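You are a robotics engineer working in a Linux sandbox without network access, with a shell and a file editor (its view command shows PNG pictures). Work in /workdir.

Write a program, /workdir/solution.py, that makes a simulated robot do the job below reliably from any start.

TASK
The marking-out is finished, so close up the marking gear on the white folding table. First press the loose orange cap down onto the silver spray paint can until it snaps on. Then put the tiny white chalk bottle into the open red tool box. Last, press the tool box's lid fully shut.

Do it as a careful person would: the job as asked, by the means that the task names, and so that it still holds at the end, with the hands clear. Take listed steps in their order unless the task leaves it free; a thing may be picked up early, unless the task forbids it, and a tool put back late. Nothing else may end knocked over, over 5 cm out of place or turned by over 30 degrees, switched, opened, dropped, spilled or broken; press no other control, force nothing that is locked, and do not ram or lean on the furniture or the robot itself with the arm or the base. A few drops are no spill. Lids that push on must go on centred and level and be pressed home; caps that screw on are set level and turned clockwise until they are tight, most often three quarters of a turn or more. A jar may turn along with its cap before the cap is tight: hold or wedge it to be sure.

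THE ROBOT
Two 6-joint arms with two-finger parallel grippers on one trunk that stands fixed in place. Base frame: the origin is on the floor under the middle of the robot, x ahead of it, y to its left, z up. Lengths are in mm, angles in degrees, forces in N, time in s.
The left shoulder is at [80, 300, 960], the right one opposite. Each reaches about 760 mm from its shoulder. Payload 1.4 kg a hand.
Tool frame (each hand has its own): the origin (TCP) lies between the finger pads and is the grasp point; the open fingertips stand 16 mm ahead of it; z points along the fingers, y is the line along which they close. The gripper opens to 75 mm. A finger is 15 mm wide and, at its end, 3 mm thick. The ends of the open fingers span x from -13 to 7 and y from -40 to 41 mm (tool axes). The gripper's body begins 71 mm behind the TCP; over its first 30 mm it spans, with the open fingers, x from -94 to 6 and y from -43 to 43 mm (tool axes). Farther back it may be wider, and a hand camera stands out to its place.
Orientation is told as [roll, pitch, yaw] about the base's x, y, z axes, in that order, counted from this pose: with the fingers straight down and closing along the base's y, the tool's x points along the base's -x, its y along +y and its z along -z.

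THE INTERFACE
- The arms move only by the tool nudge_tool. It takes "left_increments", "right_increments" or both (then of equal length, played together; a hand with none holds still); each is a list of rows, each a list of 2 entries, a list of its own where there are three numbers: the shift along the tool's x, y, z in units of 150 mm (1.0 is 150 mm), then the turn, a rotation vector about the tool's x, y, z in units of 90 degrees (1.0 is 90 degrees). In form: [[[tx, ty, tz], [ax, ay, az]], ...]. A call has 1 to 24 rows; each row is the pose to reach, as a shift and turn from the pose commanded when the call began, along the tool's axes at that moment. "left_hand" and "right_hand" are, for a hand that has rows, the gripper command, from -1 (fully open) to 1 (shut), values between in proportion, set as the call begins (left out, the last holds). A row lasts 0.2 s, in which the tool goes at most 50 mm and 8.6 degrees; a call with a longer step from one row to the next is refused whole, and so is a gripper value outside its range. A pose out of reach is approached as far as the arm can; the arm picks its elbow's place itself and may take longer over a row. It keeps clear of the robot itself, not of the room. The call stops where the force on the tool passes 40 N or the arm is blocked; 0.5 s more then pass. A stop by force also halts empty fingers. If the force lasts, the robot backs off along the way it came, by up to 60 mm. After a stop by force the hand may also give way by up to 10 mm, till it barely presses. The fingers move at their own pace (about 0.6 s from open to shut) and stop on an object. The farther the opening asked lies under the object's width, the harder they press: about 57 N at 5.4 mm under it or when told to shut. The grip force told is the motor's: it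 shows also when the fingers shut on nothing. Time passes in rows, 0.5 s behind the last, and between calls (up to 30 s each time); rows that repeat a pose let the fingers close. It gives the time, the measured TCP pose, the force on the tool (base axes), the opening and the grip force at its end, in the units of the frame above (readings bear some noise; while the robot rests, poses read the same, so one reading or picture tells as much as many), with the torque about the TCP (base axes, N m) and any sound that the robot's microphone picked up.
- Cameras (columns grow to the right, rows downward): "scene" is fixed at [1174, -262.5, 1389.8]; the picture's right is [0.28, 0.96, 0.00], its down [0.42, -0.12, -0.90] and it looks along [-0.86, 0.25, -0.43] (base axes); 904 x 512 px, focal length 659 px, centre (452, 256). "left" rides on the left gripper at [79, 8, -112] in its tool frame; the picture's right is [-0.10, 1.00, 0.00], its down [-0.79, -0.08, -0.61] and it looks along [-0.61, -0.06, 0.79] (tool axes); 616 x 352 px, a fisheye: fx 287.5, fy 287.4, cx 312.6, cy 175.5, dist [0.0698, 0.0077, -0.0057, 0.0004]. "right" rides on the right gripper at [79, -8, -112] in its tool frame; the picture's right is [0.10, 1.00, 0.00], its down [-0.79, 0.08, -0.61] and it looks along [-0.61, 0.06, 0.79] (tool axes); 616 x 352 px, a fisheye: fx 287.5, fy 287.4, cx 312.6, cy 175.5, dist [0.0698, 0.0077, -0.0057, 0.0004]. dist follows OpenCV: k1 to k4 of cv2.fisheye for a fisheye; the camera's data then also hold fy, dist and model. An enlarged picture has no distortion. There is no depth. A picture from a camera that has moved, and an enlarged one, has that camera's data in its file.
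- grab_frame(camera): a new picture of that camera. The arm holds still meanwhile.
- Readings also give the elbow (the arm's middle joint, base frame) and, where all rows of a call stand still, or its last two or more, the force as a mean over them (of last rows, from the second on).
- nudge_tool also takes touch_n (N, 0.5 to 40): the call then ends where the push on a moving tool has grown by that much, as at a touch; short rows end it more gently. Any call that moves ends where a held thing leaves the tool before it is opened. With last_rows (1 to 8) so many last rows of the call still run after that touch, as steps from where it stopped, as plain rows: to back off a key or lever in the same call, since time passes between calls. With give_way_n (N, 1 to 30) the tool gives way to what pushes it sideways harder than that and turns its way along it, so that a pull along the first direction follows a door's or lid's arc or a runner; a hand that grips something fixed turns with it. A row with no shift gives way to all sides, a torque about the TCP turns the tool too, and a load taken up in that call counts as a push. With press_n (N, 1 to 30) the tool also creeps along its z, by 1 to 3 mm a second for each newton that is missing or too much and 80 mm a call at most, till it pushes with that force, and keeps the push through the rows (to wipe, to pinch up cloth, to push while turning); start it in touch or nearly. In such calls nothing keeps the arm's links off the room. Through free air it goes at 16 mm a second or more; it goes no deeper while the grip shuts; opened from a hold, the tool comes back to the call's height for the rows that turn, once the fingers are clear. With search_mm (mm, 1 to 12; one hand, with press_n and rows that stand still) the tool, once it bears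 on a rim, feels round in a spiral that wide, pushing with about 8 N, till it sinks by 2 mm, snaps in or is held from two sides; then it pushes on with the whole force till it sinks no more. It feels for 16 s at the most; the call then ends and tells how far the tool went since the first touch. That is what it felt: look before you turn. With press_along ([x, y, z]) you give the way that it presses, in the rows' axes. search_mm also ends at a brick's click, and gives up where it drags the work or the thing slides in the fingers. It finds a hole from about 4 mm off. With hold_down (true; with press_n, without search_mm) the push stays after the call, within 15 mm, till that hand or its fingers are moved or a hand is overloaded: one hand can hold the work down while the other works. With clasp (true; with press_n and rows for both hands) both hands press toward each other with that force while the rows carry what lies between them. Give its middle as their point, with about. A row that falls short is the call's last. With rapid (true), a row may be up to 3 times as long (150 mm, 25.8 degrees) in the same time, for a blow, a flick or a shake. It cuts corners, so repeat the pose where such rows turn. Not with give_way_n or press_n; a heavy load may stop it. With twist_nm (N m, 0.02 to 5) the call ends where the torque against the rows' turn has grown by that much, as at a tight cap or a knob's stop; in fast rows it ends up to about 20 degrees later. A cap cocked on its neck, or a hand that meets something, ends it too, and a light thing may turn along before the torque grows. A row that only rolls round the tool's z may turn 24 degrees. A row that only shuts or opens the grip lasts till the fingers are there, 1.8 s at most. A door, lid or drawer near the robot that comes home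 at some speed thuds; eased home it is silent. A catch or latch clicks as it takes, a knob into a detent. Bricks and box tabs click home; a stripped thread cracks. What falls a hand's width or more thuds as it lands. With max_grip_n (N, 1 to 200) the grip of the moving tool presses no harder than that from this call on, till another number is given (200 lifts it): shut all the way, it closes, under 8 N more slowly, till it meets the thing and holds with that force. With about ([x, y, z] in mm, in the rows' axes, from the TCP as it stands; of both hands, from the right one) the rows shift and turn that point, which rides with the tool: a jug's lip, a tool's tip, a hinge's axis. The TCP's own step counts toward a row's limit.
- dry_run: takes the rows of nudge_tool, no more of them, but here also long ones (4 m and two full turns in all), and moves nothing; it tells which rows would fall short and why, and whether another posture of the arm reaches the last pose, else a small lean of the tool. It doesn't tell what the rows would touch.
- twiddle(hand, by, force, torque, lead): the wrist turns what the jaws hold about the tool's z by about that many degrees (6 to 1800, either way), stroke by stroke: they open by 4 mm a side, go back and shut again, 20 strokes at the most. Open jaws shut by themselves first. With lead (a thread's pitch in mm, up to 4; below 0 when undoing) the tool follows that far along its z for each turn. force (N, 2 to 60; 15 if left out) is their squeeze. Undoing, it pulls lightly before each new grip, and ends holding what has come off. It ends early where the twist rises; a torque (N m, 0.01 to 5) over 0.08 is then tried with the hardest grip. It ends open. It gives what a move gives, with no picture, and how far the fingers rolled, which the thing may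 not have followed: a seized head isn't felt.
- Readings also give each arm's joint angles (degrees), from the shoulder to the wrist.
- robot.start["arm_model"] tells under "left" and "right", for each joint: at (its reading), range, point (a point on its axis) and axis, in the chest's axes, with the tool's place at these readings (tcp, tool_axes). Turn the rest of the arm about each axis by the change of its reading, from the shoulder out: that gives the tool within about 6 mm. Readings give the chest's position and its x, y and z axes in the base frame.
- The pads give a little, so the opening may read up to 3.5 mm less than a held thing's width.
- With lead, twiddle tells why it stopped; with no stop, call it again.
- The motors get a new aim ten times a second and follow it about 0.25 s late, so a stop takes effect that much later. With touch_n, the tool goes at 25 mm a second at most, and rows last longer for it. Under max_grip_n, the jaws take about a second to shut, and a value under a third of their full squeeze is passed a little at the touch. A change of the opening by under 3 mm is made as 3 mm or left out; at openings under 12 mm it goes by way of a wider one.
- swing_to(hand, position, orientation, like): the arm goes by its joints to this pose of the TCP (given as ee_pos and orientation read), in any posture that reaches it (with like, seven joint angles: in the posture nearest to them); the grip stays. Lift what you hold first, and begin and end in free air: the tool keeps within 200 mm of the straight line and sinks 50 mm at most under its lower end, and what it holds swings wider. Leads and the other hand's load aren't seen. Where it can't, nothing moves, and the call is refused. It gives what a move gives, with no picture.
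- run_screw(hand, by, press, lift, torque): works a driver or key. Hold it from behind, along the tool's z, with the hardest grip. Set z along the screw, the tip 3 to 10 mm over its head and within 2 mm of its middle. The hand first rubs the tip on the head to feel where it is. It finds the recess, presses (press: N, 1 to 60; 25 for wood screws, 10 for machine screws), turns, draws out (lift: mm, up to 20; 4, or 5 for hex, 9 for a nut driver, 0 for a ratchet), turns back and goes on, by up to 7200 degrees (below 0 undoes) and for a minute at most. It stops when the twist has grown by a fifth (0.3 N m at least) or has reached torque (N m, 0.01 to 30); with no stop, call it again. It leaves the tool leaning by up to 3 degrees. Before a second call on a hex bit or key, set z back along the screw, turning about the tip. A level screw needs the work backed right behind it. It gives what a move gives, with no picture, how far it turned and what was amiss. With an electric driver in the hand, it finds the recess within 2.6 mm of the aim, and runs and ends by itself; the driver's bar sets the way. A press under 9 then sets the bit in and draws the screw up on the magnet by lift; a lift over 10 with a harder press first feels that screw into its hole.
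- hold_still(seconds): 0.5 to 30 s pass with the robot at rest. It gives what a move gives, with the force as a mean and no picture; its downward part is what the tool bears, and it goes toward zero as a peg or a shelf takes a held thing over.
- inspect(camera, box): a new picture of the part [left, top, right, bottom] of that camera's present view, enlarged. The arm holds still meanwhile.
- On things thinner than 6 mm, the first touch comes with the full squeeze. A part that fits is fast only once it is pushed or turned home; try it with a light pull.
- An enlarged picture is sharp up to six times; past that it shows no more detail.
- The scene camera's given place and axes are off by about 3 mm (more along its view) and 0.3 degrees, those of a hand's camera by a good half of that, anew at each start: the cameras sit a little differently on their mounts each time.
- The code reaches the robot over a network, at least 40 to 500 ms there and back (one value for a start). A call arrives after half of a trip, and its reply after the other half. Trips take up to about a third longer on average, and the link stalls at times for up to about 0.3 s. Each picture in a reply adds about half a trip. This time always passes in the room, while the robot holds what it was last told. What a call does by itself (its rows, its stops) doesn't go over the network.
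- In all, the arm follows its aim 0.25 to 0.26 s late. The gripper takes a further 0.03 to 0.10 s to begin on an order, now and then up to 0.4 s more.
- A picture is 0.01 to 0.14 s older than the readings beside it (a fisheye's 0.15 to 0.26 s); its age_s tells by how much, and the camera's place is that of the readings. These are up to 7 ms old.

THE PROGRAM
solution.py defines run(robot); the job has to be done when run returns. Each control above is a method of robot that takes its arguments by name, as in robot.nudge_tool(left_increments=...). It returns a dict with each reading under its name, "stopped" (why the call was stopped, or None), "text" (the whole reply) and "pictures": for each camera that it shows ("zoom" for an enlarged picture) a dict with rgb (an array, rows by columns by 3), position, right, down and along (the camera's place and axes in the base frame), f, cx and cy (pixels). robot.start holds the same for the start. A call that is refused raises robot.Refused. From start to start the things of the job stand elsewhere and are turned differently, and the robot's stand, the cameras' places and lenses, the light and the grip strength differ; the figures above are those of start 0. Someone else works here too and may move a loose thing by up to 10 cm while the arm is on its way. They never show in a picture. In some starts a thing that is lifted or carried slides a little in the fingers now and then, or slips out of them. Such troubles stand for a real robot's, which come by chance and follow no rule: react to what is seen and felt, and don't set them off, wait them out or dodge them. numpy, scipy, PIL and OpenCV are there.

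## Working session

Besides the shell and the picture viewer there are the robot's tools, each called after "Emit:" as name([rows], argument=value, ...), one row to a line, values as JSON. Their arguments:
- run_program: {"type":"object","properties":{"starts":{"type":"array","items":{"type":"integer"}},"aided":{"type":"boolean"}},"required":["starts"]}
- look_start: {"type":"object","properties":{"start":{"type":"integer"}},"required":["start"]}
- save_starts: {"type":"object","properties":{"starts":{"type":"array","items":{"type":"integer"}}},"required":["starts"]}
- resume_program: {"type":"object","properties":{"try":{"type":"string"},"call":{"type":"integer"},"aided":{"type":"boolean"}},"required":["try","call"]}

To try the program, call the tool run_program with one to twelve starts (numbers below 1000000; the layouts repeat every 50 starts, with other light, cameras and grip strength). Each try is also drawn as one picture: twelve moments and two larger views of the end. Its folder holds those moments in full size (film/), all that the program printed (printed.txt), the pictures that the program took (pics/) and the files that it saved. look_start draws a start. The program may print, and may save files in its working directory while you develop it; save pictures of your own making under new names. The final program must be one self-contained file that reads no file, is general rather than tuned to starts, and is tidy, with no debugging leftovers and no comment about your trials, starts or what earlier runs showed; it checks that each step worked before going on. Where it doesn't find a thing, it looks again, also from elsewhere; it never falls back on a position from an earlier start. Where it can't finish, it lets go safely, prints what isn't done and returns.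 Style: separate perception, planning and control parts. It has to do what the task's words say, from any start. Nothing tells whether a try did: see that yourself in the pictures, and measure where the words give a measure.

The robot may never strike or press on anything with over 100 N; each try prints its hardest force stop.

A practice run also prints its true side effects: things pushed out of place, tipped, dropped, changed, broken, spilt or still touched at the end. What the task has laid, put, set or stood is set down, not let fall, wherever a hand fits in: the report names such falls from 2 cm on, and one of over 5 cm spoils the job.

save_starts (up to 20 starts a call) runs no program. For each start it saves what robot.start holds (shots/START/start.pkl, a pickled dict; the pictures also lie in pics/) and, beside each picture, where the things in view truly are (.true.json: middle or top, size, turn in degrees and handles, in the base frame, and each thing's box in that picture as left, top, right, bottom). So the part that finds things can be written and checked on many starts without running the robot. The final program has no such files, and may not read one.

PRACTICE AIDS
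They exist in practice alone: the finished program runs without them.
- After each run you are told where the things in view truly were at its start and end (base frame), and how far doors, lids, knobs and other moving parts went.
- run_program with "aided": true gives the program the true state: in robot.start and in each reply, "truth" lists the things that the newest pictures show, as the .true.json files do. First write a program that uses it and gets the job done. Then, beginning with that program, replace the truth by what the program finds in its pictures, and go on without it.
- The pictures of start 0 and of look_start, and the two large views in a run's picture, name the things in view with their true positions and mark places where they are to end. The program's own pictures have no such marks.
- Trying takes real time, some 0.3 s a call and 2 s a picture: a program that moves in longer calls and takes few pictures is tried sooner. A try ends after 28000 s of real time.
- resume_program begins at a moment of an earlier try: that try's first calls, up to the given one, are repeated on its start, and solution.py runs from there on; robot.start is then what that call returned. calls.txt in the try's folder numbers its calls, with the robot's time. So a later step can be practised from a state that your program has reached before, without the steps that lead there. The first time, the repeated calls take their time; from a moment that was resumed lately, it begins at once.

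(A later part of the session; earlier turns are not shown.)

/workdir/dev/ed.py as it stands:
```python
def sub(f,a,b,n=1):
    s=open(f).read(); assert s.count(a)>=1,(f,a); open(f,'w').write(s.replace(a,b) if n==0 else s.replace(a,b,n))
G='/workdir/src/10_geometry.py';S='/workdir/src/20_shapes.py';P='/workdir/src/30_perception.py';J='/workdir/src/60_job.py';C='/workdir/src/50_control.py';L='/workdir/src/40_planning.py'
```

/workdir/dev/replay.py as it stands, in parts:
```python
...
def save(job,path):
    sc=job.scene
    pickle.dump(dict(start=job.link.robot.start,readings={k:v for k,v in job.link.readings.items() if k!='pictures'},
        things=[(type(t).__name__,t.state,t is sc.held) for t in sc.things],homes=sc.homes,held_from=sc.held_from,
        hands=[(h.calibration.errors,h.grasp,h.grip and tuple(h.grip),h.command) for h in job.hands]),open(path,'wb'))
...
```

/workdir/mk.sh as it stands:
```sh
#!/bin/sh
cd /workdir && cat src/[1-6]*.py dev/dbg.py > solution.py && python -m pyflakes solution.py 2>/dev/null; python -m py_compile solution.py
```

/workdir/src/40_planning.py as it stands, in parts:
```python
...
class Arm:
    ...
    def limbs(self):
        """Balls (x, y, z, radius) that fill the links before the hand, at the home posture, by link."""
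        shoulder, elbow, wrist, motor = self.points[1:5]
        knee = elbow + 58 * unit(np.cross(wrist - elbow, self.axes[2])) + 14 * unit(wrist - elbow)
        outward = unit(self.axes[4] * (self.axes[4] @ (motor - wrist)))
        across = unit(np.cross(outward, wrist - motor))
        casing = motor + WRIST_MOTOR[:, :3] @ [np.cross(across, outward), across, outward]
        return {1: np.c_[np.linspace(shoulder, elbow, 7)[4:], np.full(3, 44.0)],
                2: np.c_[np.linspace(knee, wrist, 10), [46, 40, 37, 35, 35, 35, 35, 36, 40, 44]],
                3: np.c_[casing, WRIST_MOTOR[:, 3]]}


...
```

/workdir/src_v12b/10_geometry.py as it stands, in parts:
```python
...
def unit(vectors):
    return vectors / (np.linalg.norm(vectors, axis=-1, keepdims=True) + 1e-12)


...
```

Emit:
save_starts(starts=[30,31,32,33,34,35,36,37,38,39,40,41,42,43,44,45,46,47,48,49])

```text
shots/30: start.pkl, pics/000_scene.true.json, pics/000_right.true.json, pics/000_left.true.json
shots/31: start.pkl, pics/000_scene.true.json, pics/000_right.true.json, pics/000_left.true.json
shots/32: start.pkl, pics/000_scene.true.json, pics/000_right.true.json, pics/000_left.true.json
shots/33: start.pkl, pics/000_scene.true.json, pics/000_right.true.json, pics/000_left.true.json
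shots/34: start.pkl, pics/000_scene.true.json, pics/000_right.true.json, pics/000_left.true.json
shots/35: start.pkl, pics/000_scene.true.json, pics/000_right.true.json, pics/000_left.true.json
shots/36: start.pkl, pics/000_scene.true.json, pics/000_right.true.json, pics/000_left.true.json
shots/37: start.pkl, pics/000_scene.true.json, pics/000_right.true.json, pics/000_left.true.json
shots/38: start.pkl, pics/000_scene.true.json, pics/000_right.true.json, pics/000_left.true.json
shots/39: start.pkl, pics/000_scene.true.json, pics/000_right.true.json, pics/000_left.true.json
shots/40: start.pkl, pics/000_scene.true.json, pics/000_right.true.json, pics/000_left.true.json
shots/41: start.pkl, pics/000_scene.true.json, pics/000_right.true.json, pics/000_left.true.json
shots/42: start.pkl, pics/000_scene.true.json, pics/000_right.true.json, pics/000_left.true.json
shots/43: start.pkl, pics/000_scene.true.json, pics/000_right.true.json, pics/000_left.true.json
shots/44: start.pkl, pics/000_scene.true.json, pics/000_right.true.json, pics/000_left.true.json
shots/45: start.pkl, pics/000_scene.true.json, pics/000_right.true.json, pics/000_left.true.json
shots/46: start.pkl, pics/000_scene.true.json, pics/000_right.true.json, pics/000_left.true.json
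shots/47: start.pkl, pics/000_scene.true.json, pics/000_right.true.json, pics/000_left.true.json
shots/48: start.pkl, pics/000_scene.true.json, pics/000_right.true.json, pics/000_left.true.json
shots/49: start.pkl, pics/000_scene.true.json, pics/000_right.true.json, pics/000_left.true.json
```

```bash
cd /workdir; python dev/ovw.py 055_start43:right:114:1 055_start92:left:187:0 055_start49:left:75:0 052_start402:left:188:0 053_start517:right:80:0 053_start525:right:72:0 053_start539:left:153:0 055_start93:left:85:0 2>&1 | tail -5; python -c "
from PIL import Image; import numpy as np
a=np.array(Image.open('/tmp/x.png')); Image.fromarray(np.vstack([a[440:880],a[1320:]])).save('/tmp/y.png')"
cd dev; export OMP_NUM_THREADS=1; (timeout 500 python kin.py 2 42 9 43 > /tmp/k_new.txt 2>&1 &  SRC=src_v12 timeout 500 python kin.py 2 42 9 43 > /tmp/k_old.txt 2>&1; wait); echo OLD; cat /tmp/k_old.txt; echo NEW; cat /tmp/k_new.txt
```

```text
OLD
2 60s rows 697 l14/h145 r16/h145 P-229(z0,t0) P-0(z2,t4) l17/h145 r16/h145 P19(z0,t0) l16/h38 r25/h38 P26(z166,t0) l10/h42 r-200/h42 l15/h67 r8/h67 l14/h67 r2/h67 P18(z19,t28) l-784 r-805 l20 r25 l32 r33 l29/h145 r33/h145 P33(z0,t0) [(6.2, 52, 'l', [562, 17, 845])] cap_can: the can could not be brought to its place as it was held
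42 59s rows 458 l30/h145 r25/h145 P31(z0,t0) l17/h38 r22/h38 P26(z166,t0) l-200/h42 r-200/h42 l4/h67 r-200/h67 l11/h67 r10/h67 P11(z15,t5) l-878 r-871 l21 r21 l31 r31 []
9 43s rows 434 l29/h145 r27/h145 P29(z0,t0) l30/h38 r28/h38 P28(z166,t0) l-200/h42 r-200/h42 l-200/h67 r11/h67 l-200/h67 r15/h67 P14(z15,t2) l-887 r-873 l11 r13 l26 r30 [(4.3, 43, 'r', [405, -64, 957])]
43 210s rows 606 l24/h145 r22/h145 P28(z0,t0) l30/h38 r29/h38 P30(z166,t0) l-200/h42 r-200/h42 l-200/h67 r-200/h67 l-200/h67 r-200/h67 l-200/h42 r21/h42 P24(z0,t0) l-200/h42 r-200/h42 l-200/h67 r-200/h67 l-200/h67 r-200/h67 l-200/h42 r-200/h42 l6/h67 r-200/h67 l8/h67 r-200/h67 P4(z14,t7) l-884 r-885 l-262 r17 l27 r27 l32/h145 r33/h145 P34(z0,t0) []
NEW
2 66s rows 595 l20/h145 r16/h145 P10(z0,t0) l15/h38 r25/h38 P26(z166,t0) l10/h42 r-200/h42 l15/h67 r8/h67 l14/h67 r2/h67 P18(z19,t28) l-784 r-805 l20 r25 l32 r33 l29/h145 r33/h145 P33(z0,t0) [(8.5, 50, 'l', [557, 18, 845])]
42 55s rows 484 l30/h145 r25/h145 P31(z0,t0) l17/h38 r22/h38 P26(z166,t0) l-200/h42 r-200/h42 l5/h67 r8/h67 l11/h67 r10/h67 P11(z15,t5) l-878 r-871 l21 r21 l31 r31 []
9 51s rows 450 l29/h145 r27/h145 P29(z0,t0) l30/h38 r28/h38 P28(z166,t0) l-200/h42 r-200/h42 l-200/h67 r11/h67 l-200/h67 r14/h67 P14(z15,t5) l-887 r-873 l11 r13 l26 r30 [(4.0, 53, 'r', [605, -161, 852]), (3.2, 48, 'r', [405, -64, 957])]
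43 254s rows 598 l24/h145 r22/h145 P28(z0,t0) l30/h38 r29/h38 P30(z166,t0) l-200/h42 r-200/h42 l-200/h67 r-200/h67 l-200/h67 r-200/h67 l-200/h42 r17/h42 l6/h67 r22/h67 P31(z0,t0) l-200/h42 r-200/h42 l-200/h67 r-200/h67 l-200/h67 r-200/h67 l-200/h42 r-200/h42 l7/h67 r4/h67 l8/h67 r7/h67 P4(z15,t6) l-884 r-885 l-262 r17 l27 r27 l32/h145 r33/h145 P [(3.4, 45, 'l', [624, 127, 852])]
```

View /tmp/y.png

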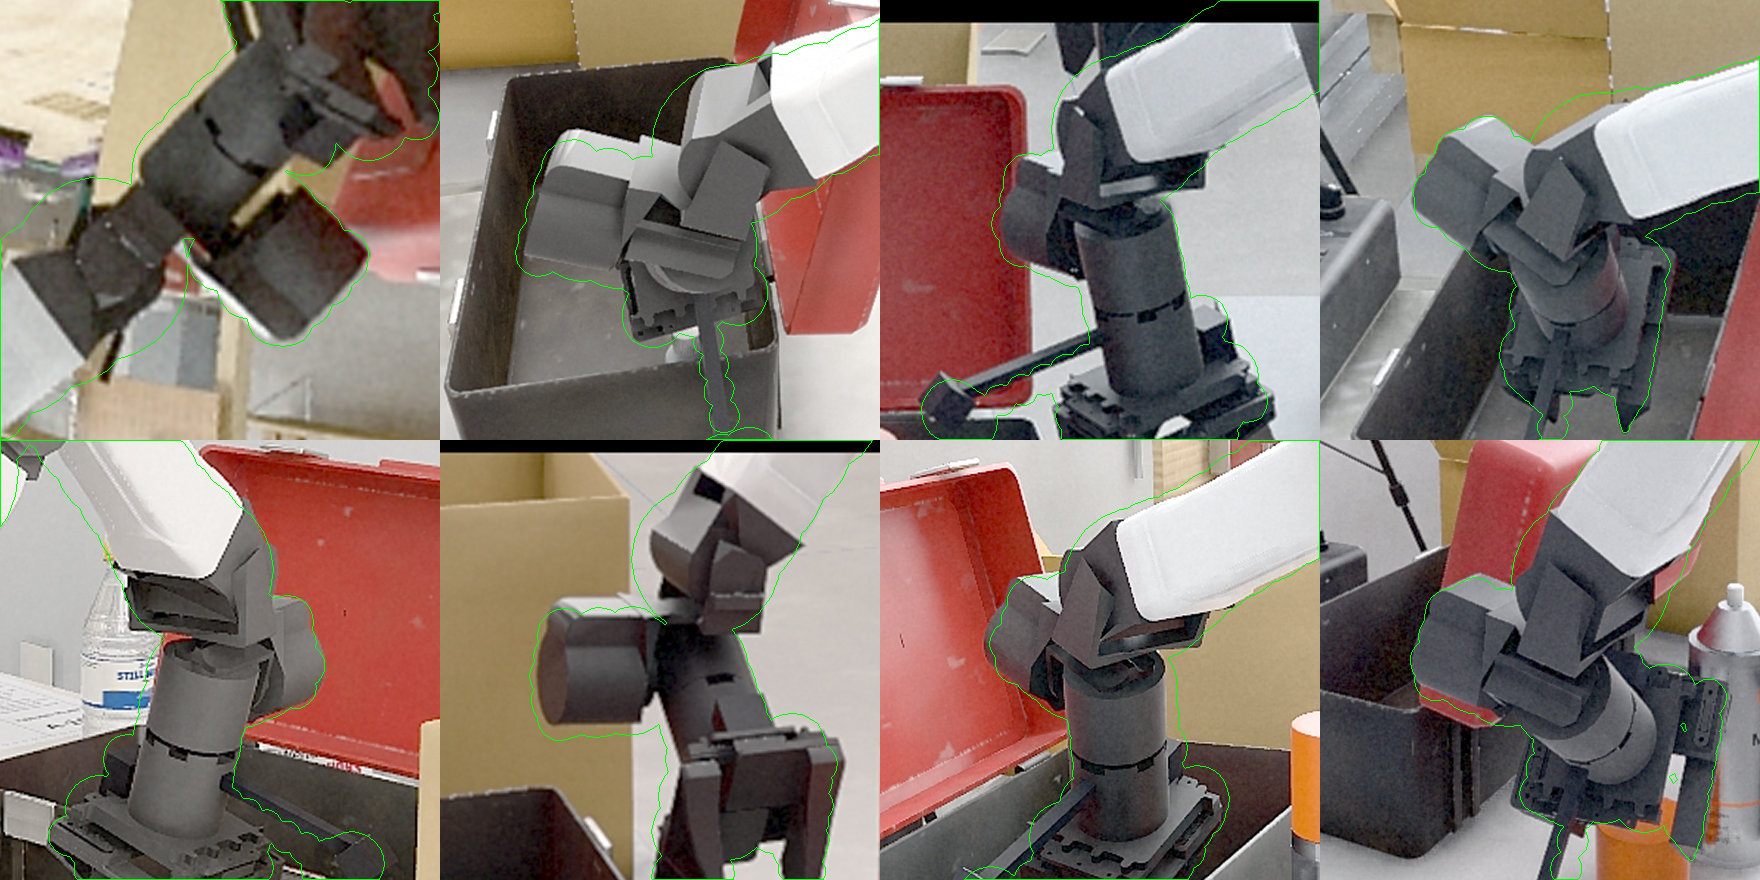

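```bash
cd /workdir; python - <<'E'
import sys; sys.path.insert(0,'dev')
from ed import *
sub(L,'''        knee = elbow + 58 * unit(np.cross(wrist - elbow, self.axes[2])) + 14 * unit(wrist - elbow)
''','''        onward = unit(wrist - elbow)
        over = np.cross(onward, self.axes[2])
        forearm = [*np.linspace(elbow + 58 * over + 14 * onward, wrist, 10),
                   *(wrist - 42 * onward - 21 * over + side * self.axes[2] for side in (-13, 13))]
''')
sub(L,'''np.c_[np.linspace(knee, wrist, 10), [46, 40, 37, 35, 35, 35, 35, 36, 40, 44]],''','''np.c_[forearm, [46, 40, 37, 35, 35, 35, 35, 36, 40, 44, 21, 21]],''')
E
python dev/ovw.py 055_start43:right:114:1 055_start43:right:121:1 055_start49:left:75:0 052_start402:left:188:0 053_start517:right:80:0 053_start525:right:72:0 053_start539:left:153:0 055_start93:left:85:0 2>&1 | tail -5; python -c "
from PIL import Image; import numpy as np
a=np.array(Image.open('/tmp/x.png')); Image.fromarray(np.vstack([a[440:880],a[1320:]])).save('/tmp/y.png')"
```

```text
(no output)
```

View /tmp/y.png

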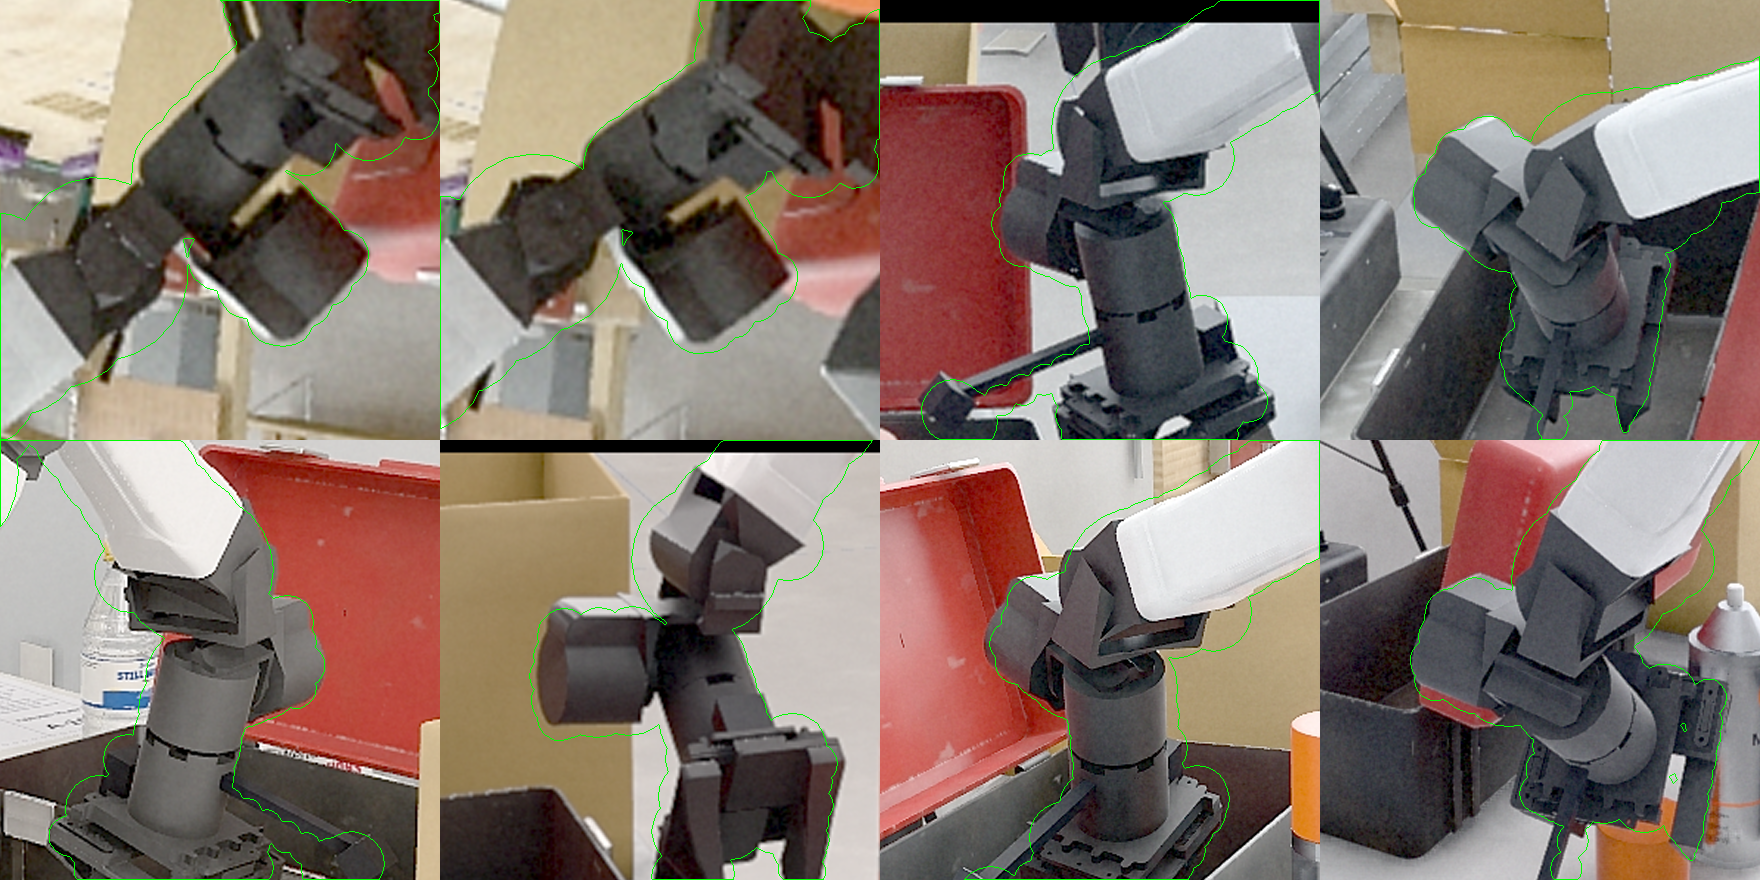

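```bash
cd /workdir; python - <<'E'
import sys; sys.path.insert(0,'dev')
from ed import *
sub(L,'wrist - 42 * onward - 21 * over','wrist - 42 * onward - 13 * over')
E
sed -n 100,125p src/40_planning.py
cd dev; export OMP_NUM_THREADS=1; (timeout 560 python kin.py $(seq 0 24) > /tmp/k_a.txt 2>&1 &  timeout 560 python kin.py $(seq 25 42) 44 45 46 47 48 49 > /tmp/k_b.txt 2>&1; wait); cut -c1-260 /tmp/k_a.txt /tmp/k_b.txt
```

```text
            postures = np.clip(postures + step, *self.limits.T)
        return postures, np.maximum(np.abs(miss).max(axis=1) - 0.5, 0)

    def slack(self, postures):
        """Degrees left before the nearest joint limit; those of a stretched elbow give little way and count less."""
        low, high = self.limits.T
        return np.minimum((postures - low) * [1, 1, 0.4, 1, 1, 1], high - postures).min(axis=-1)

    def limbs(self):
        """Balls (x, y, z, radius) that fill the links before the hand, at the home posture, by link."""
        shoulder, elbow, wrist, motor = self.points[1:5]
        onward = unit(wrist - elbow)
        over = np.cross(onward, self.axes[2])
        forearm = [*np.linspace(elbow + 58 * over + 14 * onward, wrist, 10),
                   *(wrist - 42 * onward - 13 * over + side * self.axes[2] for side in (-13, 13))]
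        outward = unit(self.axes[4] * (self.axes[4] @ (motor - wrist)))
        across = unit(np.cross(outward, wrist - motor))
        casing = motor + WRIST_MOTOR[:, :3] @ [np.cross(across, outward), across, outward]
        return {1: np.c_[np.linspace(shoulder, elbow, 7)[4:], np.full(3, 44.0)],
                2: np.c_[forearm, [46, 40, 37, 35, 35, 35, 35, 36, 40, 44, 21, 21]],
                3: np.c_[casing, WRIST_MOTOR[:, 3]]}


def hand_balls(opening):
    """Balls (x, y, z, radius) that fill the hand, in the tool frame."""
    balls = []
0 20s rows 314 l20/h38 r19/h38 P23(z166,t0) l24/h42 r30/h42 P30(z5,t0) l-231 r34 l34 r37 []
1 21s rows 326 l18/h38 r26/h38 P26(z166,t0) l23/h42 r21/h42 P24(z5,t0) l-238 r29 l36 r36 []
2 79s rows 588 l20/h145 r16/h145 P10(z0,t0) l15/h38 r25/h38 P26(z166,t0) l10/h42 r-200/h42 l15/h67 r8/h67 l14/h67 r2/h67 P18(z19,t28) l-784 r-805 l20 r25 l32 r33 l29/h145 r33/h145 P33(z0,t0) [(15.6, 44, 'l', [559, 18, 845])]
3 12s rows 295 l33/h38 r32/h38 P32(z166,t0) l26/h42 r32/h42 P31(z5,t0) l20 r31 l36 r38 []
4 13s rows 314 l31/h38 r31/h38 P31(z166,t0) l22/h42 r27/h42 P28(z5,t0) l-230 r34 l34 r37 []
5 16s rows 354 l22/h38 r26/h38 P28(z166,t0) l32/h42 r31/h42 P32(z5,t0) l18 r33 l36 r37 []
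6 9s rows 291 l29/h38 r31/h38 P32(z166,t0) l28/h42 r30/h42 P30(z5,t0) l22 r31 l36 r38 []
7 7s rows 294 l18/h38 r21/h38 P33(z166,t0) l26/h42 r28/h42 P24(z5,t0) l30 r32 l34 r36 []
8 10s rows 294 l33/h38 r33/h38 P33(z166,t0) l28/h42 r28/h42 P27(z5,t0) l34 r34 l35 r36 []
9 50s rows 461 l29/h145 r27/h145 P29(z0,t0) l30/h38 r28/h38 P28(z166,t0) l-200/h42 r-200/h42 l-200/h67 r11/h67 l-200/h67 r14/h67 P14(z15,t5) l-887 r-873 l11 r13 l26 r30 [(4.2, 53, 'r', [605, -161, 852]), (3.7, 59, 'r', [405, -64, 957])]
10 8s rows 292 l33/h38 r31/h38 P33(z166,t0) l26/h42 r33/h42 P32(z5,t0) l-252 r30 l35 r38 []
11 10s rows 325 l34/h38 r32/h38 P32(z166,t0) l28/h42 r28/h42 P27(z5,t0) l34 r34 l35 r36 []
12 10s rows 282 l29/h38 r29/h38 P30(z166,t0) l25/h42 r32/h42 P32(z5,t0) l-233 r31 l36 r38 []
13 11s rows 325 l32/h38 r32/h38 P32(z166,t0) l32/h42 r31/h42 P33(z5,t0) l32 r33 l35 r37 []
14 32s rows 311 l19/h38 r28/h38 P28(z166,t0) l20/h42 r29/h42 P21(z5,t0) l-228 r33 l32 r37 []
15 7s rows 301 l25/h38 r26/h38 P29(z166,t0) l22/h42 r28/h42 P30(z5,t0) l-238 r30 l35 r38 []
16 37s rows 307 l32/h38 r33/h38 P32(z166,t0) l20/h42 r28/h42 P27(z5,t0) l23 r32 l32 r36 []
17 7s rows 290 l28/h38 r32/h38 P31(z166,t0) l22/h42 r29/h42 P29(z5,t0) l28 r32 l34 r37 []
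18 15s rows 279 l32/h38 r33/h38 P33(z166,t0) l22/h42 r28/h42 P23(z5,t0) l30 r32 l33 r36 []
19 16s rows 317 l32/h38 r28/h38 P34(z166,t0) l29/h42 r28/h42 P28(z5,t0) l-253 r34 l35 r36 []
20 8s rows 281 l25/h38 r25/h38 P32(z166,t0) l23/h42 r31/h42 P31(z5,t0) l21 r32 l34 r38 []
21 10s rows 328 l32/h38 r34/h38 P34(z166,t0) l24/h42 r28/h42 P28(z11,t9) l33 r31 l34 r36 []
22 19s rows 335 l18/h38 r-200/h38 P29(z166,t0) l24/h42 r21/h42 P28(z5,t0) l26 r31 l36 r38 []
23 7s rows 347 l22/h38 r23/h38 P28(z166,t0) l28/h42 r25/h42 P27(z5,t0) l-232 r31 l36 r38 []
24 6s rows 310 l26/h38 r31/h38 P32(z166,t0) l26/h42 r27/h42 P31(z5,t0) l29 r31 l36 r38 []
25 19s rows 307 l32/h38 r17/h38 P33(z166,t0) l-200/h42 r20/h42 P24(z5,t0) l-278 r30 l33 r36 []
26 11s rows 303 l33/h38 r31/h38 P30(z166,t0) l23/h42 r30/h42 P30(z5,t0) l32 r33 l34 r37 []
27 11s rows 286 l29/h38 r30/h38 P30(z166,t0) l21/h42 r29/h42 P29(z5,t0) l-239 r33 l36 r37 []
28 30s rows 299 l20/h38 r29/h38 P28(z166,t0) l25/h42 r30/h42 P30(z5,t0) l-229 r34 l34 r37 []
29 47s rows 291 l16/h38 r20/h38 P29(z166,t0) l21/h42 r29/h42 P28(z5,t0) l27 r33 l33 r36 []
30 21s rows 326 l33/h38 r31/h38 P32(z166,t0) l22/h42 r27/h42 P25(z10,t6) l23 r34 l34 r36 []
31 6s rows 324 l29/h38 r33/h38 P33(z166,t0) l30/h42 r32/h42 P31(z5,t0) l33 r31 l36 r38 []
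32 9s rows 279 l32/h38 r33/h38 P33(z166,t0) l24/h42 r30/h42 P30(z5,t0) l32 r33 l34 r37 []
33 9s rows 353 l33/h38 r33/h38 P33(z166,t0) l23/h42 r29/h42 P26(z5,t0) l34 r34 l35 r37 []
34 9s rows 300 l25/h38 r25/h38 P32(z166,t0) l29/h42 r32/h42 P31(z5,t0) l-262 r31 l34 r38 []
35 9s rows 285 l28/h38 r32/h38 P31(z166,t0) l24/h42 r26/h42 P20(z5,t0) l31 r34 l34 r36 []
36 25s rows 316 l19/h38 r16/h38 P26(z166,t0) l30/h42 r32/h42 P33(z5,t0) l-237 r31 l36 r38 []
37 11s rows 290 l30/h38 r33/h38 P33(z166,t0) l27/h42 r32/h42 P29(z5,t0) l32 r33 l35 r37 []
38 10s rows 295 l25/h38 r27/h38 P25(z166,t0) l20/h42 r27/h42 P30(z5,t0) l29 r33 l36 r37 []
39 12s rows 329 l31/h38 r33/h38 P33(z166,t0) l26/h42 r31/h42 P32(z5,t0) l34 r32 l35 r38 []
40 14s rows 291 l22/h38 r22/h38 P34(z166,t0) l30/h42 r33/h42 P33(z5,t0) l-239 r31 l36 r38 []
41 6s rows 293 l22/h38 r23/h38 P31(z166,t0) l30/h42 r32/h42 P32(z5,t0) l29 r31 l36 r38 []
42 63s rows 484 l30/h145 r25/h145 P31(z0,t0) l17/h38 r22/h38 P26(z166,t0) l-200/h42 r-200/h42 l5/h67 r8/h67 l11/h67 r10/h67 P11(z15,t5) l-878 r-871 l21 r21 l31 r31 []
44 13s rows 306 l33/h38 r31/h38 P32(z166,t0) l25/h42 r28/h42 P29(z5,t0) l-224 r34 l35 r37 []
45 18s rows 301 l17/h38 r20/h38 P29(z166,t0) l30/h42 r33/h42 P33(z5,t0) l-238 r31 l36 r38 []
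46 20s rows 308 l34/h38 r32/h38 P34(z166,t0) l25/h42 r28/h42 P22(z5,t0) l34 r34 l35 r36 []
47 10s rows 289 l20/h38 r20/h38 P33(z166,t0) l21/h42 r21/h42 P23(z9,t12) l-236 r30 l35 r37 []
48 16s rows 344 l33/h38 r32/h38 P33(z166,t0) l24/h42 r28/h42 P26(z5,t0) l32 r31 l34 r36 []
49 22s rows 323 l33/h38 r-200/h38 P33(z166,t0) l4/h42 r-200/h42 l19/h67 r13/h67 l23/h67 r19/h67 P31(z5,t0) l34 r-493 l37 r37 []
```

```bash
cd /workdir; ./mk.sh; cp -r src src_v13
```

```text
(no output)
```

Emit:
run_program(starts=[43,193,192,502,509], aided=true)

```text
start 43: the program ran to its end; ended at 645 s after 306 calls; force stops 0; side effects: none; picture: runs/057_start43/film.png
truly, at the start (base frame, mm): marking paint can middle [453.0, 65.0, 842.0], turned -78.0 degrees; chalk bottle middle [420.0, -24.0, 777.0], turned -144.0 degrees; tool box middle [666.0, -2.0, 801.0], turned 90.0 degrees; tool box lid middle [491.0, -4.0, 957.0], turned to 105.0 degrees (shut 0.0, open 105.0); marking paint cap middle [410.0, 150.0, 768.0], turned 0.0 degrees; delivery note middle [570.0, 390.0, 740.0], its own corners [[496.0, 231.0, 740.0], [702.0, 275.0, 740.0], [644.0, 549.0, 740.0], [438.0, 505.0, 740.0]], 100% lying open; white screw carton middle [622.0, -465.0, 875.0], turned -4.0 degrees; travel mug lid middle [750.0, 515.0, 938.0], turned 0.0 degrees; travel mug middle [750.0, 515.0, 833.0], turned 0.0 degrees
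truly, at the end (base frame, mm): marking paint can middle [441.0, 79.0, 842.0], turned -77.0 degrees; tool box middle [671.0, 0.0, 801.0], turned 90.0 degrees; tool box lid middle [672.0, 0.0, 907.0], turned to -0.0 degrees (shut 0.0, open 105.0); marking paint cap middle [441.0, 79.0, 933.0], turned 1.0 degrees; delivery note middle [570.0, 390.0, 740.0], its own corners [[496.0, 231.0, 740.0], [702.0, 275.0, 740.0], [644.0, 549.0, 740.0], [438.0, 505.0, 740.0]], 100% lying open
truly, parts that move: tool box lid turns from 0 (shut) to 105 (open) degrees: 105 at the start, -0 to 105 on the way, -0 at the end; site radio volume dial turns from 0 (shut) to 120 (open) degrees: 0 at the start, 0 to 0 on the way, 0 at the end; site radio tuning dial turns from 0 (shut) to 180 (open) degrees: 0 at the start, 0 to 0 on the way, 0 at the end; orange carton back flap turns from 0 (shut) to 200 (open) degrees: 118 at the start, 118 to 118 on the way, 118 at the end
shut_lid: the right hand was stopped: stopped in row 15 (right hand): the held thing left the tool; the commanded pose is now the measured one

start 193: the program ran to its end; ended at 517 s after 296 calls; force stops 0; side effects: none; picture: runs/057_start193/film.png
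truly, at the start (base frame, mm): marking paint can middle [453.0, 65.0, 842.0], turned -78.0 degrees; chalk bottle middle [420.0, -24.0, 777.0], turned -144.0 degrees; tool box middle [666.0, -2.0, 801.0], turned 90.0 degrees; tool box lid middle [491.0, -4.0, 957.0], turned to 105.0 degrees (shut 0.0, open 105.0); marking paint cap middle [410.0, 150.0, 768.0], turned 0.0 degrees; delivery note middle [570.0, 390.0, 740.0], its own corners [[496.0, 231.0, 740.0], [702.0, 275.0, 740.0], [644.0, 549.0, 740.0], [438.0, 505.0, 740.0]], 100% lying open; white screw carton middle [622.0, -465.0, 875.0], turned -4.0 degrees; travel mug lid middle [750.0, 515.0, 938.0], turned 0.0 degrees; travel mug middle [750.0, 515.0, 833.0], turned 0.0 degrees
truly, at the end (base frame, mm): marking paint can middle [439.0, 74.0, 842.0], turned -77.0 degrees; tool box middle [673.0, 0.0, 801.0], turned 90.0 degrees; tool box lid middle [674.0, 0.0, 907.0], turned to -0.0 degrees (shut 0.0, open 105.0); marking paint cap middle [439.0, 74.0, 933.0], turned 2.0 degrees; white screw carton middle [622.0, -465.0, 875.0], turned -4.0 degrees
truly, parts that move: tool box lid turns from 0 (shut) to 105 (open) degrees: 105 at the start, -0 to 105 on the way, -0 at the end; site radio volume dial turns from 0 (shut) to 120 (open) degrees: 0 at the start, 0 to 0 on the way, 0 at the end; site radio tuning dial turns from 0 (shut) to 180 (open) degrees: 0 at the start, 0 to 0 on the way, 0 at the end
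shut_lid: the right hand was stopped: stopped in row 18 (right hand): the held thing left the tool; the commanded pose is now the measured one

start 192: the program ran to its end; ended at 393 s after 227 calls; force stops 0; side effects: none; picture: runs/057_start192/film.png
truly, at the start (base frame, mm): marking paint can middle [403.0, 171.0, 842.0], turned 176.0 degrees; chalk bottle middle [441.0, 93.0, 777.0], turned -20.0 degrees; tool box middle [630.0, -9.0, 801.0], turned 89.0 degrees; tool box lid middle [455.0, -5.0, 957.0], turned to 105.0 degrees (shut 0.0, open 105.0); marking paint cap middle [310.0, 150.0, 768.0], turned 0.0 degrees; white screw carton middle [522.0, -465.0, 875.0], turned -4.0 degrees; delivery note middle [470.0, 390.0, 740.0], its own corners [[396.0, 231.0, 740.0], [602.0, 275.0, 740.0], [544.0, 549.0, 740.0], [338.0, 505.0, 740.0]], 100% lying open; travel mug lid middle [650.0, 515.0, 938.0], turned 0.0 degrees; ceiling clip box middle [414.0, -756.0, 752.0], turned 10.0 degrees
truly, at the end (base frame, mm): marking paint can middle [374.0, 203.0, 842.0], turned 176.0 degrees; tool box middle [637.0, -7.0, 801.0], turned 90.0 degrees; tool box lid middle [638.0, -7.0, 907.0], turned to -0.0 degrees (shut 0.0, open 105.0); marking paint cap middle [374.0, 203.0, 933.0], turned -29.0 degrees; white screw carton middle [522.0, -465.0, 875.0], turned -4.0 degrees; delivery note middle [470.0, 390.0, 740.0], its own corners [[396.0, 231.0, 740.0], [602.0, 275.0, 740.0], [544.0, 549.0, 740.0], [338.0, 505.0, 740.0]], 100% lying open
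truly, parts that move: tool box lid turns from 0 (shut) to 105 (open) degrees: 105 at the start, -0 to 105 on the way, -0 at the end; site radio volume dial turns from 0 (shut) to 120 (open) degrees: 0 at the start, 0 to 0 on the way, 0 at the end; site radio tuning dial turns from 0 (shut) to 180 (open) degrees: 0 at the start, 0 to 0 on the way, 0 at the end
shut_lid: the right hand was stopped: stopped in row 9 (right hand): the held thing left the tool; the commanded pose is now the measured one

start 502: the program ran to its end; ended at 487 s after 253 calls; force stops 0; side effects: chalk bottle was let fall 2 cm into its place; picture: runs/057_start502/film.png
truly, at the start (base frame, mm): marking paint can middle [345.0, 56.0, 842.0], turned -84.0 degrees; chalk bottle middle [392.0, -140.0, 777.0], turned -44.0 degrees; tool box middle [568.0, -98.0, 801.0], turned 91.0 degrees; tool box lid middle [393.0, -101.0, 957.0], turned to 105.0 degrees (shut 0.0, open 105.0); delivery note middle [420.0, 290.0, 740.0], its own corners [[346.0, 131.0, 740.0], [552.0, 175.0, 740.0], [494.0, 449.0, 740.0], [288.0, 405.0, 740.0]], 100% lying open; travel mug lid middle [600.0, 415.0, 938.0], turned 0.0 degrees; travel mug middle [600.0, 415.0, 833.0], turned 0.0 degrees; marking paint cap middle [260.0, 50.0, 768.0], turned 0.0 degrees; screw box middle [530.0, -510.0, 775.0], turned -4.0 degrees; screw box middle [412.0, -510.0, 775.0], turned -4.0 degrees; site radio volume dial middle [814.0, -267.0, 838.0], turned to 0.0 degrees (shut 0.0, open 120.0); white screw carton middle [472.0, -565.0, 875.0], turned -4.0 degrees; site radio middle [850.0, -197.0, 782.0], turned 0.0 degrees; site radio tuning dial middle [886.0, -267.0, 838.0], turned to 0.0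 degrees (shut 0.0, open 180.0); folding plan table middle [578.0, 617.0, 370.0], turned 0.0 degrees; mobile phone middle [830.0, -20.0, 744.0], turned 75.0 degrees
truly, at the end (base frame, mm): marking paint can middle [355.0, 69.0, 842.0], turned -88.0 degrees; tool box middle [573.0, -97.0, 801.0], turned 91.0 degrees; tool box lid middle [574.0, -97.0, 907.0], turned to -0.0 degrees (shut 0.0, open 105.0); marking paint cap middle [355.0, 69.0, 933.0], turned -90.0 degrees; delivery note middle [426.0, 302.0, 741.0], its own corners [[365.0, 139.0, 740.0], [565.0, 197.0, 740.0], [487.0, 466.0, 740.0], [286.0, 407.0, 740.0]], 100% lying open; screw box middle [412.0, -510.0, 775.0], turned -4.0 degrees; travel mug lid middle [600.0, 415.0, 938.0], turned 0.0 degrees; white screw carton middle [472.0, -565.0, 875.0], turned -4.0 degrees; travel mug middle [600.0, 415.0, 833.0], turned 0.0 degrees; screw box middle [530.0, -510.0, 775.0], turned -4.0 degrees
truly, parts that move: tool box lid turns from 0 (shut) to 105 (open) degrees: 105 at the start, -0 to 105 on the way, -0 at the end; site radio volume dial turns from 0 (shut) to 120 (open) degrees: 0 at the start, 0 to 0 on the way, 0 at the end; site radio tuning dial turns from 0 (shut) to 180 (open) degrees: 0 at the start, 0 to 0 on the way, 0 at the end; orange carton back flap turns from 0 (shut) to 200 (open) degrees: 118 at the start, 118 to 118 on the way, 118 at the end

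start 509: the program ran to its end; ended at 508 s after 238 calls; force stops 0; side effects: none; picture: runs/057_start509/film.png
truly, at the start (base frame, mm): marking paint can middle [443.0, 15.0, 842.0], turned -1.0 degrees; chalk bottle middle [397.0, -60.0, 777.0], turned -163.0 degrees; tool box middle [666.0, -36.0, 801.0], turned 83.0 degrees; tool box lid middle [492.0, -16.0, 957.0], turned to 105.0 degrees (shut 0.0, open 105.0); delivery note middle [520.0, 340.0, 740.0], its own corners [[446.0, 181.0, 740.0], [652.0, 225.0, 740.0], [594.0, 499.0, 740.0], [388.0, 455.0, 740.0]], 100% lying open; marking paint cap middle [360.0, 100.0, 768.0], turned 0.0 degrees; white screw carton middle [572.0, -515.0, 875.0], turned -4.0 degrees; travel mug lid middle [700.0, 465.0, 938.0], turned 0.0 degrees; travel mug middle [700.0, 465.0, 833.0], turned 0.0 degrees
truly, at the end (base frame, mm): marking paint can middle [407.0, 5.0, 842.0], turned -10.0 degrees; tool box middle [671.0, -34.0, 801.0], turned 82.0 degrees; tool box lid middle [672.0, -34.0, 907.0], turned to -0.0 degrees (shut 0.0, open 105.0); marking paint cap middle [407.0, 5.0, 933.0], turned 52.0 degrees; delivery note middle [520.0, 340.0, 740.0], its own corners [[446.0, 181.0, 740.0], [652.0, 225.0, 740.0], [594.0, 499.0, 740.0], [388.0, 455.0, 740.0]], 100% lying open; white screw carton middle [572.0, -515.0, 875.0], turned -4.0 degrees
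truly, parts that move: tool box lid turns from 0 (shut) to 105 (open) degrees: 105 at the start, -0 to 105 on the way, -0 at the end; site radio volume dial turns from 0 (shut) to 120 (open) degrees: 0 at the start, 0 to 0 on the way, 0 at the end; orange carton back flap turns from 0 (shut) to 200 (open) degrees: 118 at the start, 118 to 118 on the way, 118 at the end; site radio tuning dial turns from 0 (shut) to 180 (open) degrees: 0 at the start, 0 to 0 on the way, 0 at the end
cap_can: the left hand was stopped: stopped in row 7 (left hand): the held thing left the tool; the commanded pose is now the measured one
cap_can: the right hand was stopped: stopped in row 1 (right hand): the held thing left the tool; the commanded pose is now the measured one
```

```bash
cd /workdir; cat dev/lidh.py | head -30; for s in 43 193 192 509 502; do echo == $s; grep -n -E "EVENT|grip " runs/057_start$s/debug.txt | cut -c1-170; done
```

```text
import sys; sys.path.insert(0,'/workdir')
from devlib import *
for run in sys.argv[1:]:
    st,LOG=pickle.load(open(f'/workdir/runs/{run}/log.pkl','rb')); T={}; on=None; print(run)
    for i,(n,a,r) in enumerate(LOG,1):
        for t in r.get('truth',[]) or []: T[t['name']]=t
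        if a.get('max_grip_n')==8.0: on='left' if 'left_hand' in a else 'right'; k=0
        if on and n=='nudge_tool':
            b=T['tool box']; l=T['tool box lid']; R=rotation([0,0,b['yaw']+90]); v=R.T@(np.array(l['centre'])-b['centre'])+[0,0,61]-HINGE
            ang=np.degrees(np.arctan2(v[2],-v[0]))-21.6
            box=ToolBox(*b['centre'][:2],b['yaw']+90,ang); P=tool_of(r,on)
            print('  ',i,a[on+'_increments'][0],'box',b['centre'][:2],f'lid {ang:.0f}','tcp',P[:3,3],'handle',carry(box.links()[1],HANDLE),'in tool',carry(inverse(P),carry(box.links()[1],HANDLE)),'w',r[on+'_grip_width'],'F',r[on+'_ft_force'],bool(r['stopped']))
            k+=1
            if k>3: on=None
== 43
9:[10 51s] grip left_hand -1.0 74.9 0.2 [198.7, 139.8, 1009.1]
18:[23 56s] grip left_hand 1.0 65.0 35.0 [466.7, 63.5, 873.1]
43:[45 77s] grip left_hand -1.0 74.9 0.1 [398.6, 34.5, 872.9]
55:[59 84s] grip left_hand -1.0 74.9 0.1 [199.3, 155.3, 1001.6]
64:[72 88s] grip left_hand 1.0 66.5 34.8 [414.7, 148.4, 770.5]
97:[104 99s] EVENT snap None
99:[106 99s] grip left_hand -1.0 74.9 0.0 [389.4, 40.8, 936.4]
113:[113 168s] grip right_hand -0.17 44.1 0.0 [257.4, -304.3, 1060.9]
120:[132 172s] grip right_hand 1.0 21.3 14.2 [419.0, -21.9, 813.7]
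141:[151 180s] grip right_hand -0.17 44.1 0.1 [363.0, -117.4, 811.2]
157:[157 477s] grip left_hand 0.04 36.1 0.0 [252.4, 333.4, 1062.8]
164:[174 481s] grip left_hand 1.0 21.3 10.1 [365.7, -118.0, 804.7]
186:[204 498s] grip left_hand 0.04 36.1 0.1 [628.1, 126.5, 827.4]
194:[211 501s] grip right_hand -0.2 44.1 0.2 [260.4, -306.6, 1064.4]
197:[221 503s] grip right_hand 1.0 22.0 10.0 [458.8, -47.5, 960.5]
198:[223 503s] EVENT click stopped in row 15 (right hand): the held thing left the tool; the commanded pose is now the measured one
202:[227 504s] grip right_hand -0.2 44.8 0.0 [670.7, -39.2, 975.0]
212:[242 509s] grip right_hand 1.0 0.0 0.0 [189.6, -115.4, 1011.7]
219:[252 512s] EVENT None stopped in row 3 (right hand): the arm was blocked (hand on something outside); the commanded pose is now the measured one
225:[258 515s] grip right_hand -1.0 74.9 0.1 [659.0, -142.2, 964.3]
232:[275 521s] grip right_hand 1.0 65.4 34.9 [385.5, 45.6, 894.3]
253:[299 540s] grip right_hand -1.0 74.9 0.1 [441.3, 89.6, 895.5]
== 193
9:[10 41s] grip right_hand -1.0 75.2 0.1 [274.0, -141.3, 1011.1]
18:[24 46s] grip right_hand 1.0 64.4 35.0 [455.3, 69.7, 896.4]
43:[48 69s] grip right_hand -1.0 74.4 0.1 [384.9, 40.4, 897.1]
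55:[61 76s] grip left_hand -1.0 75.2 0.0 [335.9, 302.4, 1006.2]
64:[73 79s] grip left_hand 1.0 66.4 34.0 [410.8, 149.1, 772.9]
97:[100 91s] EVENT snap None
99:[102 91s] grip left_hand -1.0 75.2 0.0 [383.6, 34.6, 939.4]
115:[109 150s] grip right_hand 0.04 35.6 0.0 [260.5, -341.7, 1069.3]
122:[122 154s] grip right_hand 1.0 20.8 15.0 [418.0, -25.4, 818.2]
143:[140 165s] grip right_hand 0.04 36.0 0.0 [364.9, -121.3, 816.9]
159:[147 453s] grip left_hand 0.04 36.0 0.1 [253.3, 303.7, 1059.0]
166:[160 458s] grip left_hand 1.0 21.2 16.4 [367.2, -115.4, 806.3]
188:[189 471s] grip left_hand 0.04 36.0 0.0 [629.4, 128.1, 828.2]
196:[197 473s] grip right_hand -0.2 44.8 0.0 [264.2, -342.2, 1066.4]
199:[208 475s] grip right_hand 1.0 22.0 8.5 [460.0, -41.0, 959.6]
200:[210 475s] EVENT click stopped in row 18 (right hand): the held thing left the tool; the commanded pose is now the measured one
204:[214 476s] grip right_hand -0.2 45.2 0.1 [659.7, -38.1, 956.2]
214:[228 482s] grip left_hand 1.0 0.0 0.1 [335.8, 296.3, 1001.9]
221:[239 484s] EVENT None stopped in row 3 (left hand): the arm was blocked (hand on something outside); the commanded pose is now the measured one
227:[247 487s] grip right_hand -1.0 75.2 0.1 [261.2, -346.9, 1061.4]
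234:[263 493s] grip right_hand 1.0 65.6 35.0 [382.6, 39.2, 892.5]
255:[289 511s] grip right_hand -1.0 75.2 0.1 [439.3, 81.7, 892.5]
== 192
9:[8 41s] grip left_hand -1.0 75.0 0.0 [195.1, 139.7, 1004.6]
18:[23 46s] grip left_hand 1.0 65.3 32.9 [405.9, 172.8, 880.4]
43:[47 70s] grip left_hand -1.0 75.0 0.1 [379.7, 201.7, 880.8]
55:[61 95s] grip right_hand -1.0 75.0 0.0 [272.4, -220.5, 1008.3]
64:[75 99s] grip right_hand 1.0 66.4 32.5 [311.7, 155.4, 778.6]
97:[103 108s] EVENT snap stopped in row 3 (right hand): the arm was blocked; the commanded pose is now the measured one
98:[105 108s] grip right_hand -1.0 75.0 0.0 [377.5, 201.7, 946.1]
108:[112 153s] grip left_hand 0.04 36.1 0.1 [254.7, 331.7, 1060.7]
118:[134 160s] grip left_hand 1.0 20.9 15.3 [438.7, 94.8, 811.0]
139:[167 179s] grip left_hand 0.04 36.1 0.0 [586.2, 109.6, 825.1]
147:[174 182s] grip right_hand -0.2 45.1 0.0 [263.0, -320.7, 1064.7]
150:[184 184s] grip right_hand 1.0 22.0 10.2 [427.1, -45.0, 950.3]
151:[186 184s] EVENT click stopped in row 9 (right hand): the held thing left the tool; the commanded pose is now the measured one
155:[190 187s] grip right_hand -0.2 44.7 0.0 [593.8, -42.1, 980.3]
165:[204 192s] grip left_hand 1.0 0.0 0.1 [195.5, 149.0, 1003.9]
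== 509
9:[10 46s] grip left_hand -1.0 75.2 0.1 [198.6, 155.6, 1014.2]
18:[25 51s] grip left_hand 1.0 65.6 37.1 [446.0, 16.1, 878.1]
19:[26 51s] EVENT None stopped in row 7 (left hand): the held thing left the tool; the commanded pose is now the measured one
20:[27 51s] grip left_hand -1.0 74.4 0.0 [440.7, 18.2, 925.7]
31:[40 148s] grip right_hand -1.0 75.2 0.0 [268.1, -137.8, 999.6]
40:[58 152s] grip right_hand 1.0 65.2 37.6 [427.6, 13.4, 876.7]
50:[64 157s] EVENT None stopped in row 1 (right hand): the held thing left the tool; the commanded pose is now the measured one
51:[65 157s] grip right_hand -1.0 75.2 0.0 [429.0, -0.4, 928.1]
63:[79 273s] grip left_hand -1.0 74.4 0.0 [333.3, 233.9, 1006.8]
72:[97 278s] grip left_hand 1.0 66.4 36.2 [356.8, 102.1, 778.3]
107:[131 288s] EVENT snap None
109:[133 288s] grip left_hand -1.0 75.2 0.0 [411.6, 6.8, 944.0]
119:[140 339s] grip right_hand 0.04 36.0 0.1 [256.8, -309.0, 1053.1]
129:[161 344s] grip right_hand 1.0 20.8 13.9 [395.2, -67.9, 807.2]
151:[190 367s] grip right_hand 0.04 35.6 0.0 [622.0, -172.1, 827.4]
159:[195 369s] grip right_hand -0.2 44.8 0.1 [620.0, -172.0, 840.7]
162:[207 378s] grip right_hand 1.0 22.0 9.0 [469.7, -60.6, 933.8]
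163:[209 378s] EVENT click None
164:[210 378s] grip right_hand -0.2 44.8 0.1 [661.5, -79.5, 939.7]
170:[216 380s] grip right_hand 1.0 0.0 0.0 [639.1, -86.6, 997.0]
== 502
9:[12 43s] grip left_hand -1.0 75.0 0.0 [189.9, 136.4, 1004.3]
18:[28 48s] grip left_hand 1.0 65.1 41.2 [343.1, 50.3, 884.6]
43:[53 70s] grip left_hand -1.0 75.0 0.1 [339.7, 134.1, 885.8]
55:[68 103s] grip right_hand -1.0 75.0 0.1 [195.1, -231.3, 1004.5]
64:[81 107s] grip right_hand 1.0 66.4 36.0 [254.2, 55.7, 780.7]
102:[115 123s] EVENT snap None
104:[117 123s] grip right_hand -1.0 75.0 0.1 [337.9, 142.3, 944.2]
114:[123 141s] grip left_hand -0.17 43.9 0.0 [250.4, 326.1, 1066.8]
121:[138 149s] grip left_hand 1.0 21.2 13.1 [384.0, -146.0, 813.8]
143:[167 182s] grip left_hand -0.17 44.1 0.2 [563.5, 14.5, 822.7]
151:[174 186s] grip right_hand -0.2 45.0 0.0 [253.7, -317.1, 1063.5]
154:[183 187s] grip right_hand 1.0 21.1 10.5 [367.4, -143.8, 951.1]
155:[186 187s] EVENT click None
156:[186 187s] grip right_hand -0.2 44.9 0.1 [565.3, -138.7, 944.1]
162:[192 190s] grip right_hand 1.0 0.0 29.9 [545.6, -140.7, 1010.0]
176:[210 195s] grip right_hand -1.0 75.0 0.1 [607.4, -226.2, 966.6]
183:[225 200s] grip right_hand 1.0 64.9 40.3 [333.1, 147.2, 889.8]
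204:[247 216s] grip right_hand -1.0 74.9 0.1 [354.9, 76.4, 888.1]
```

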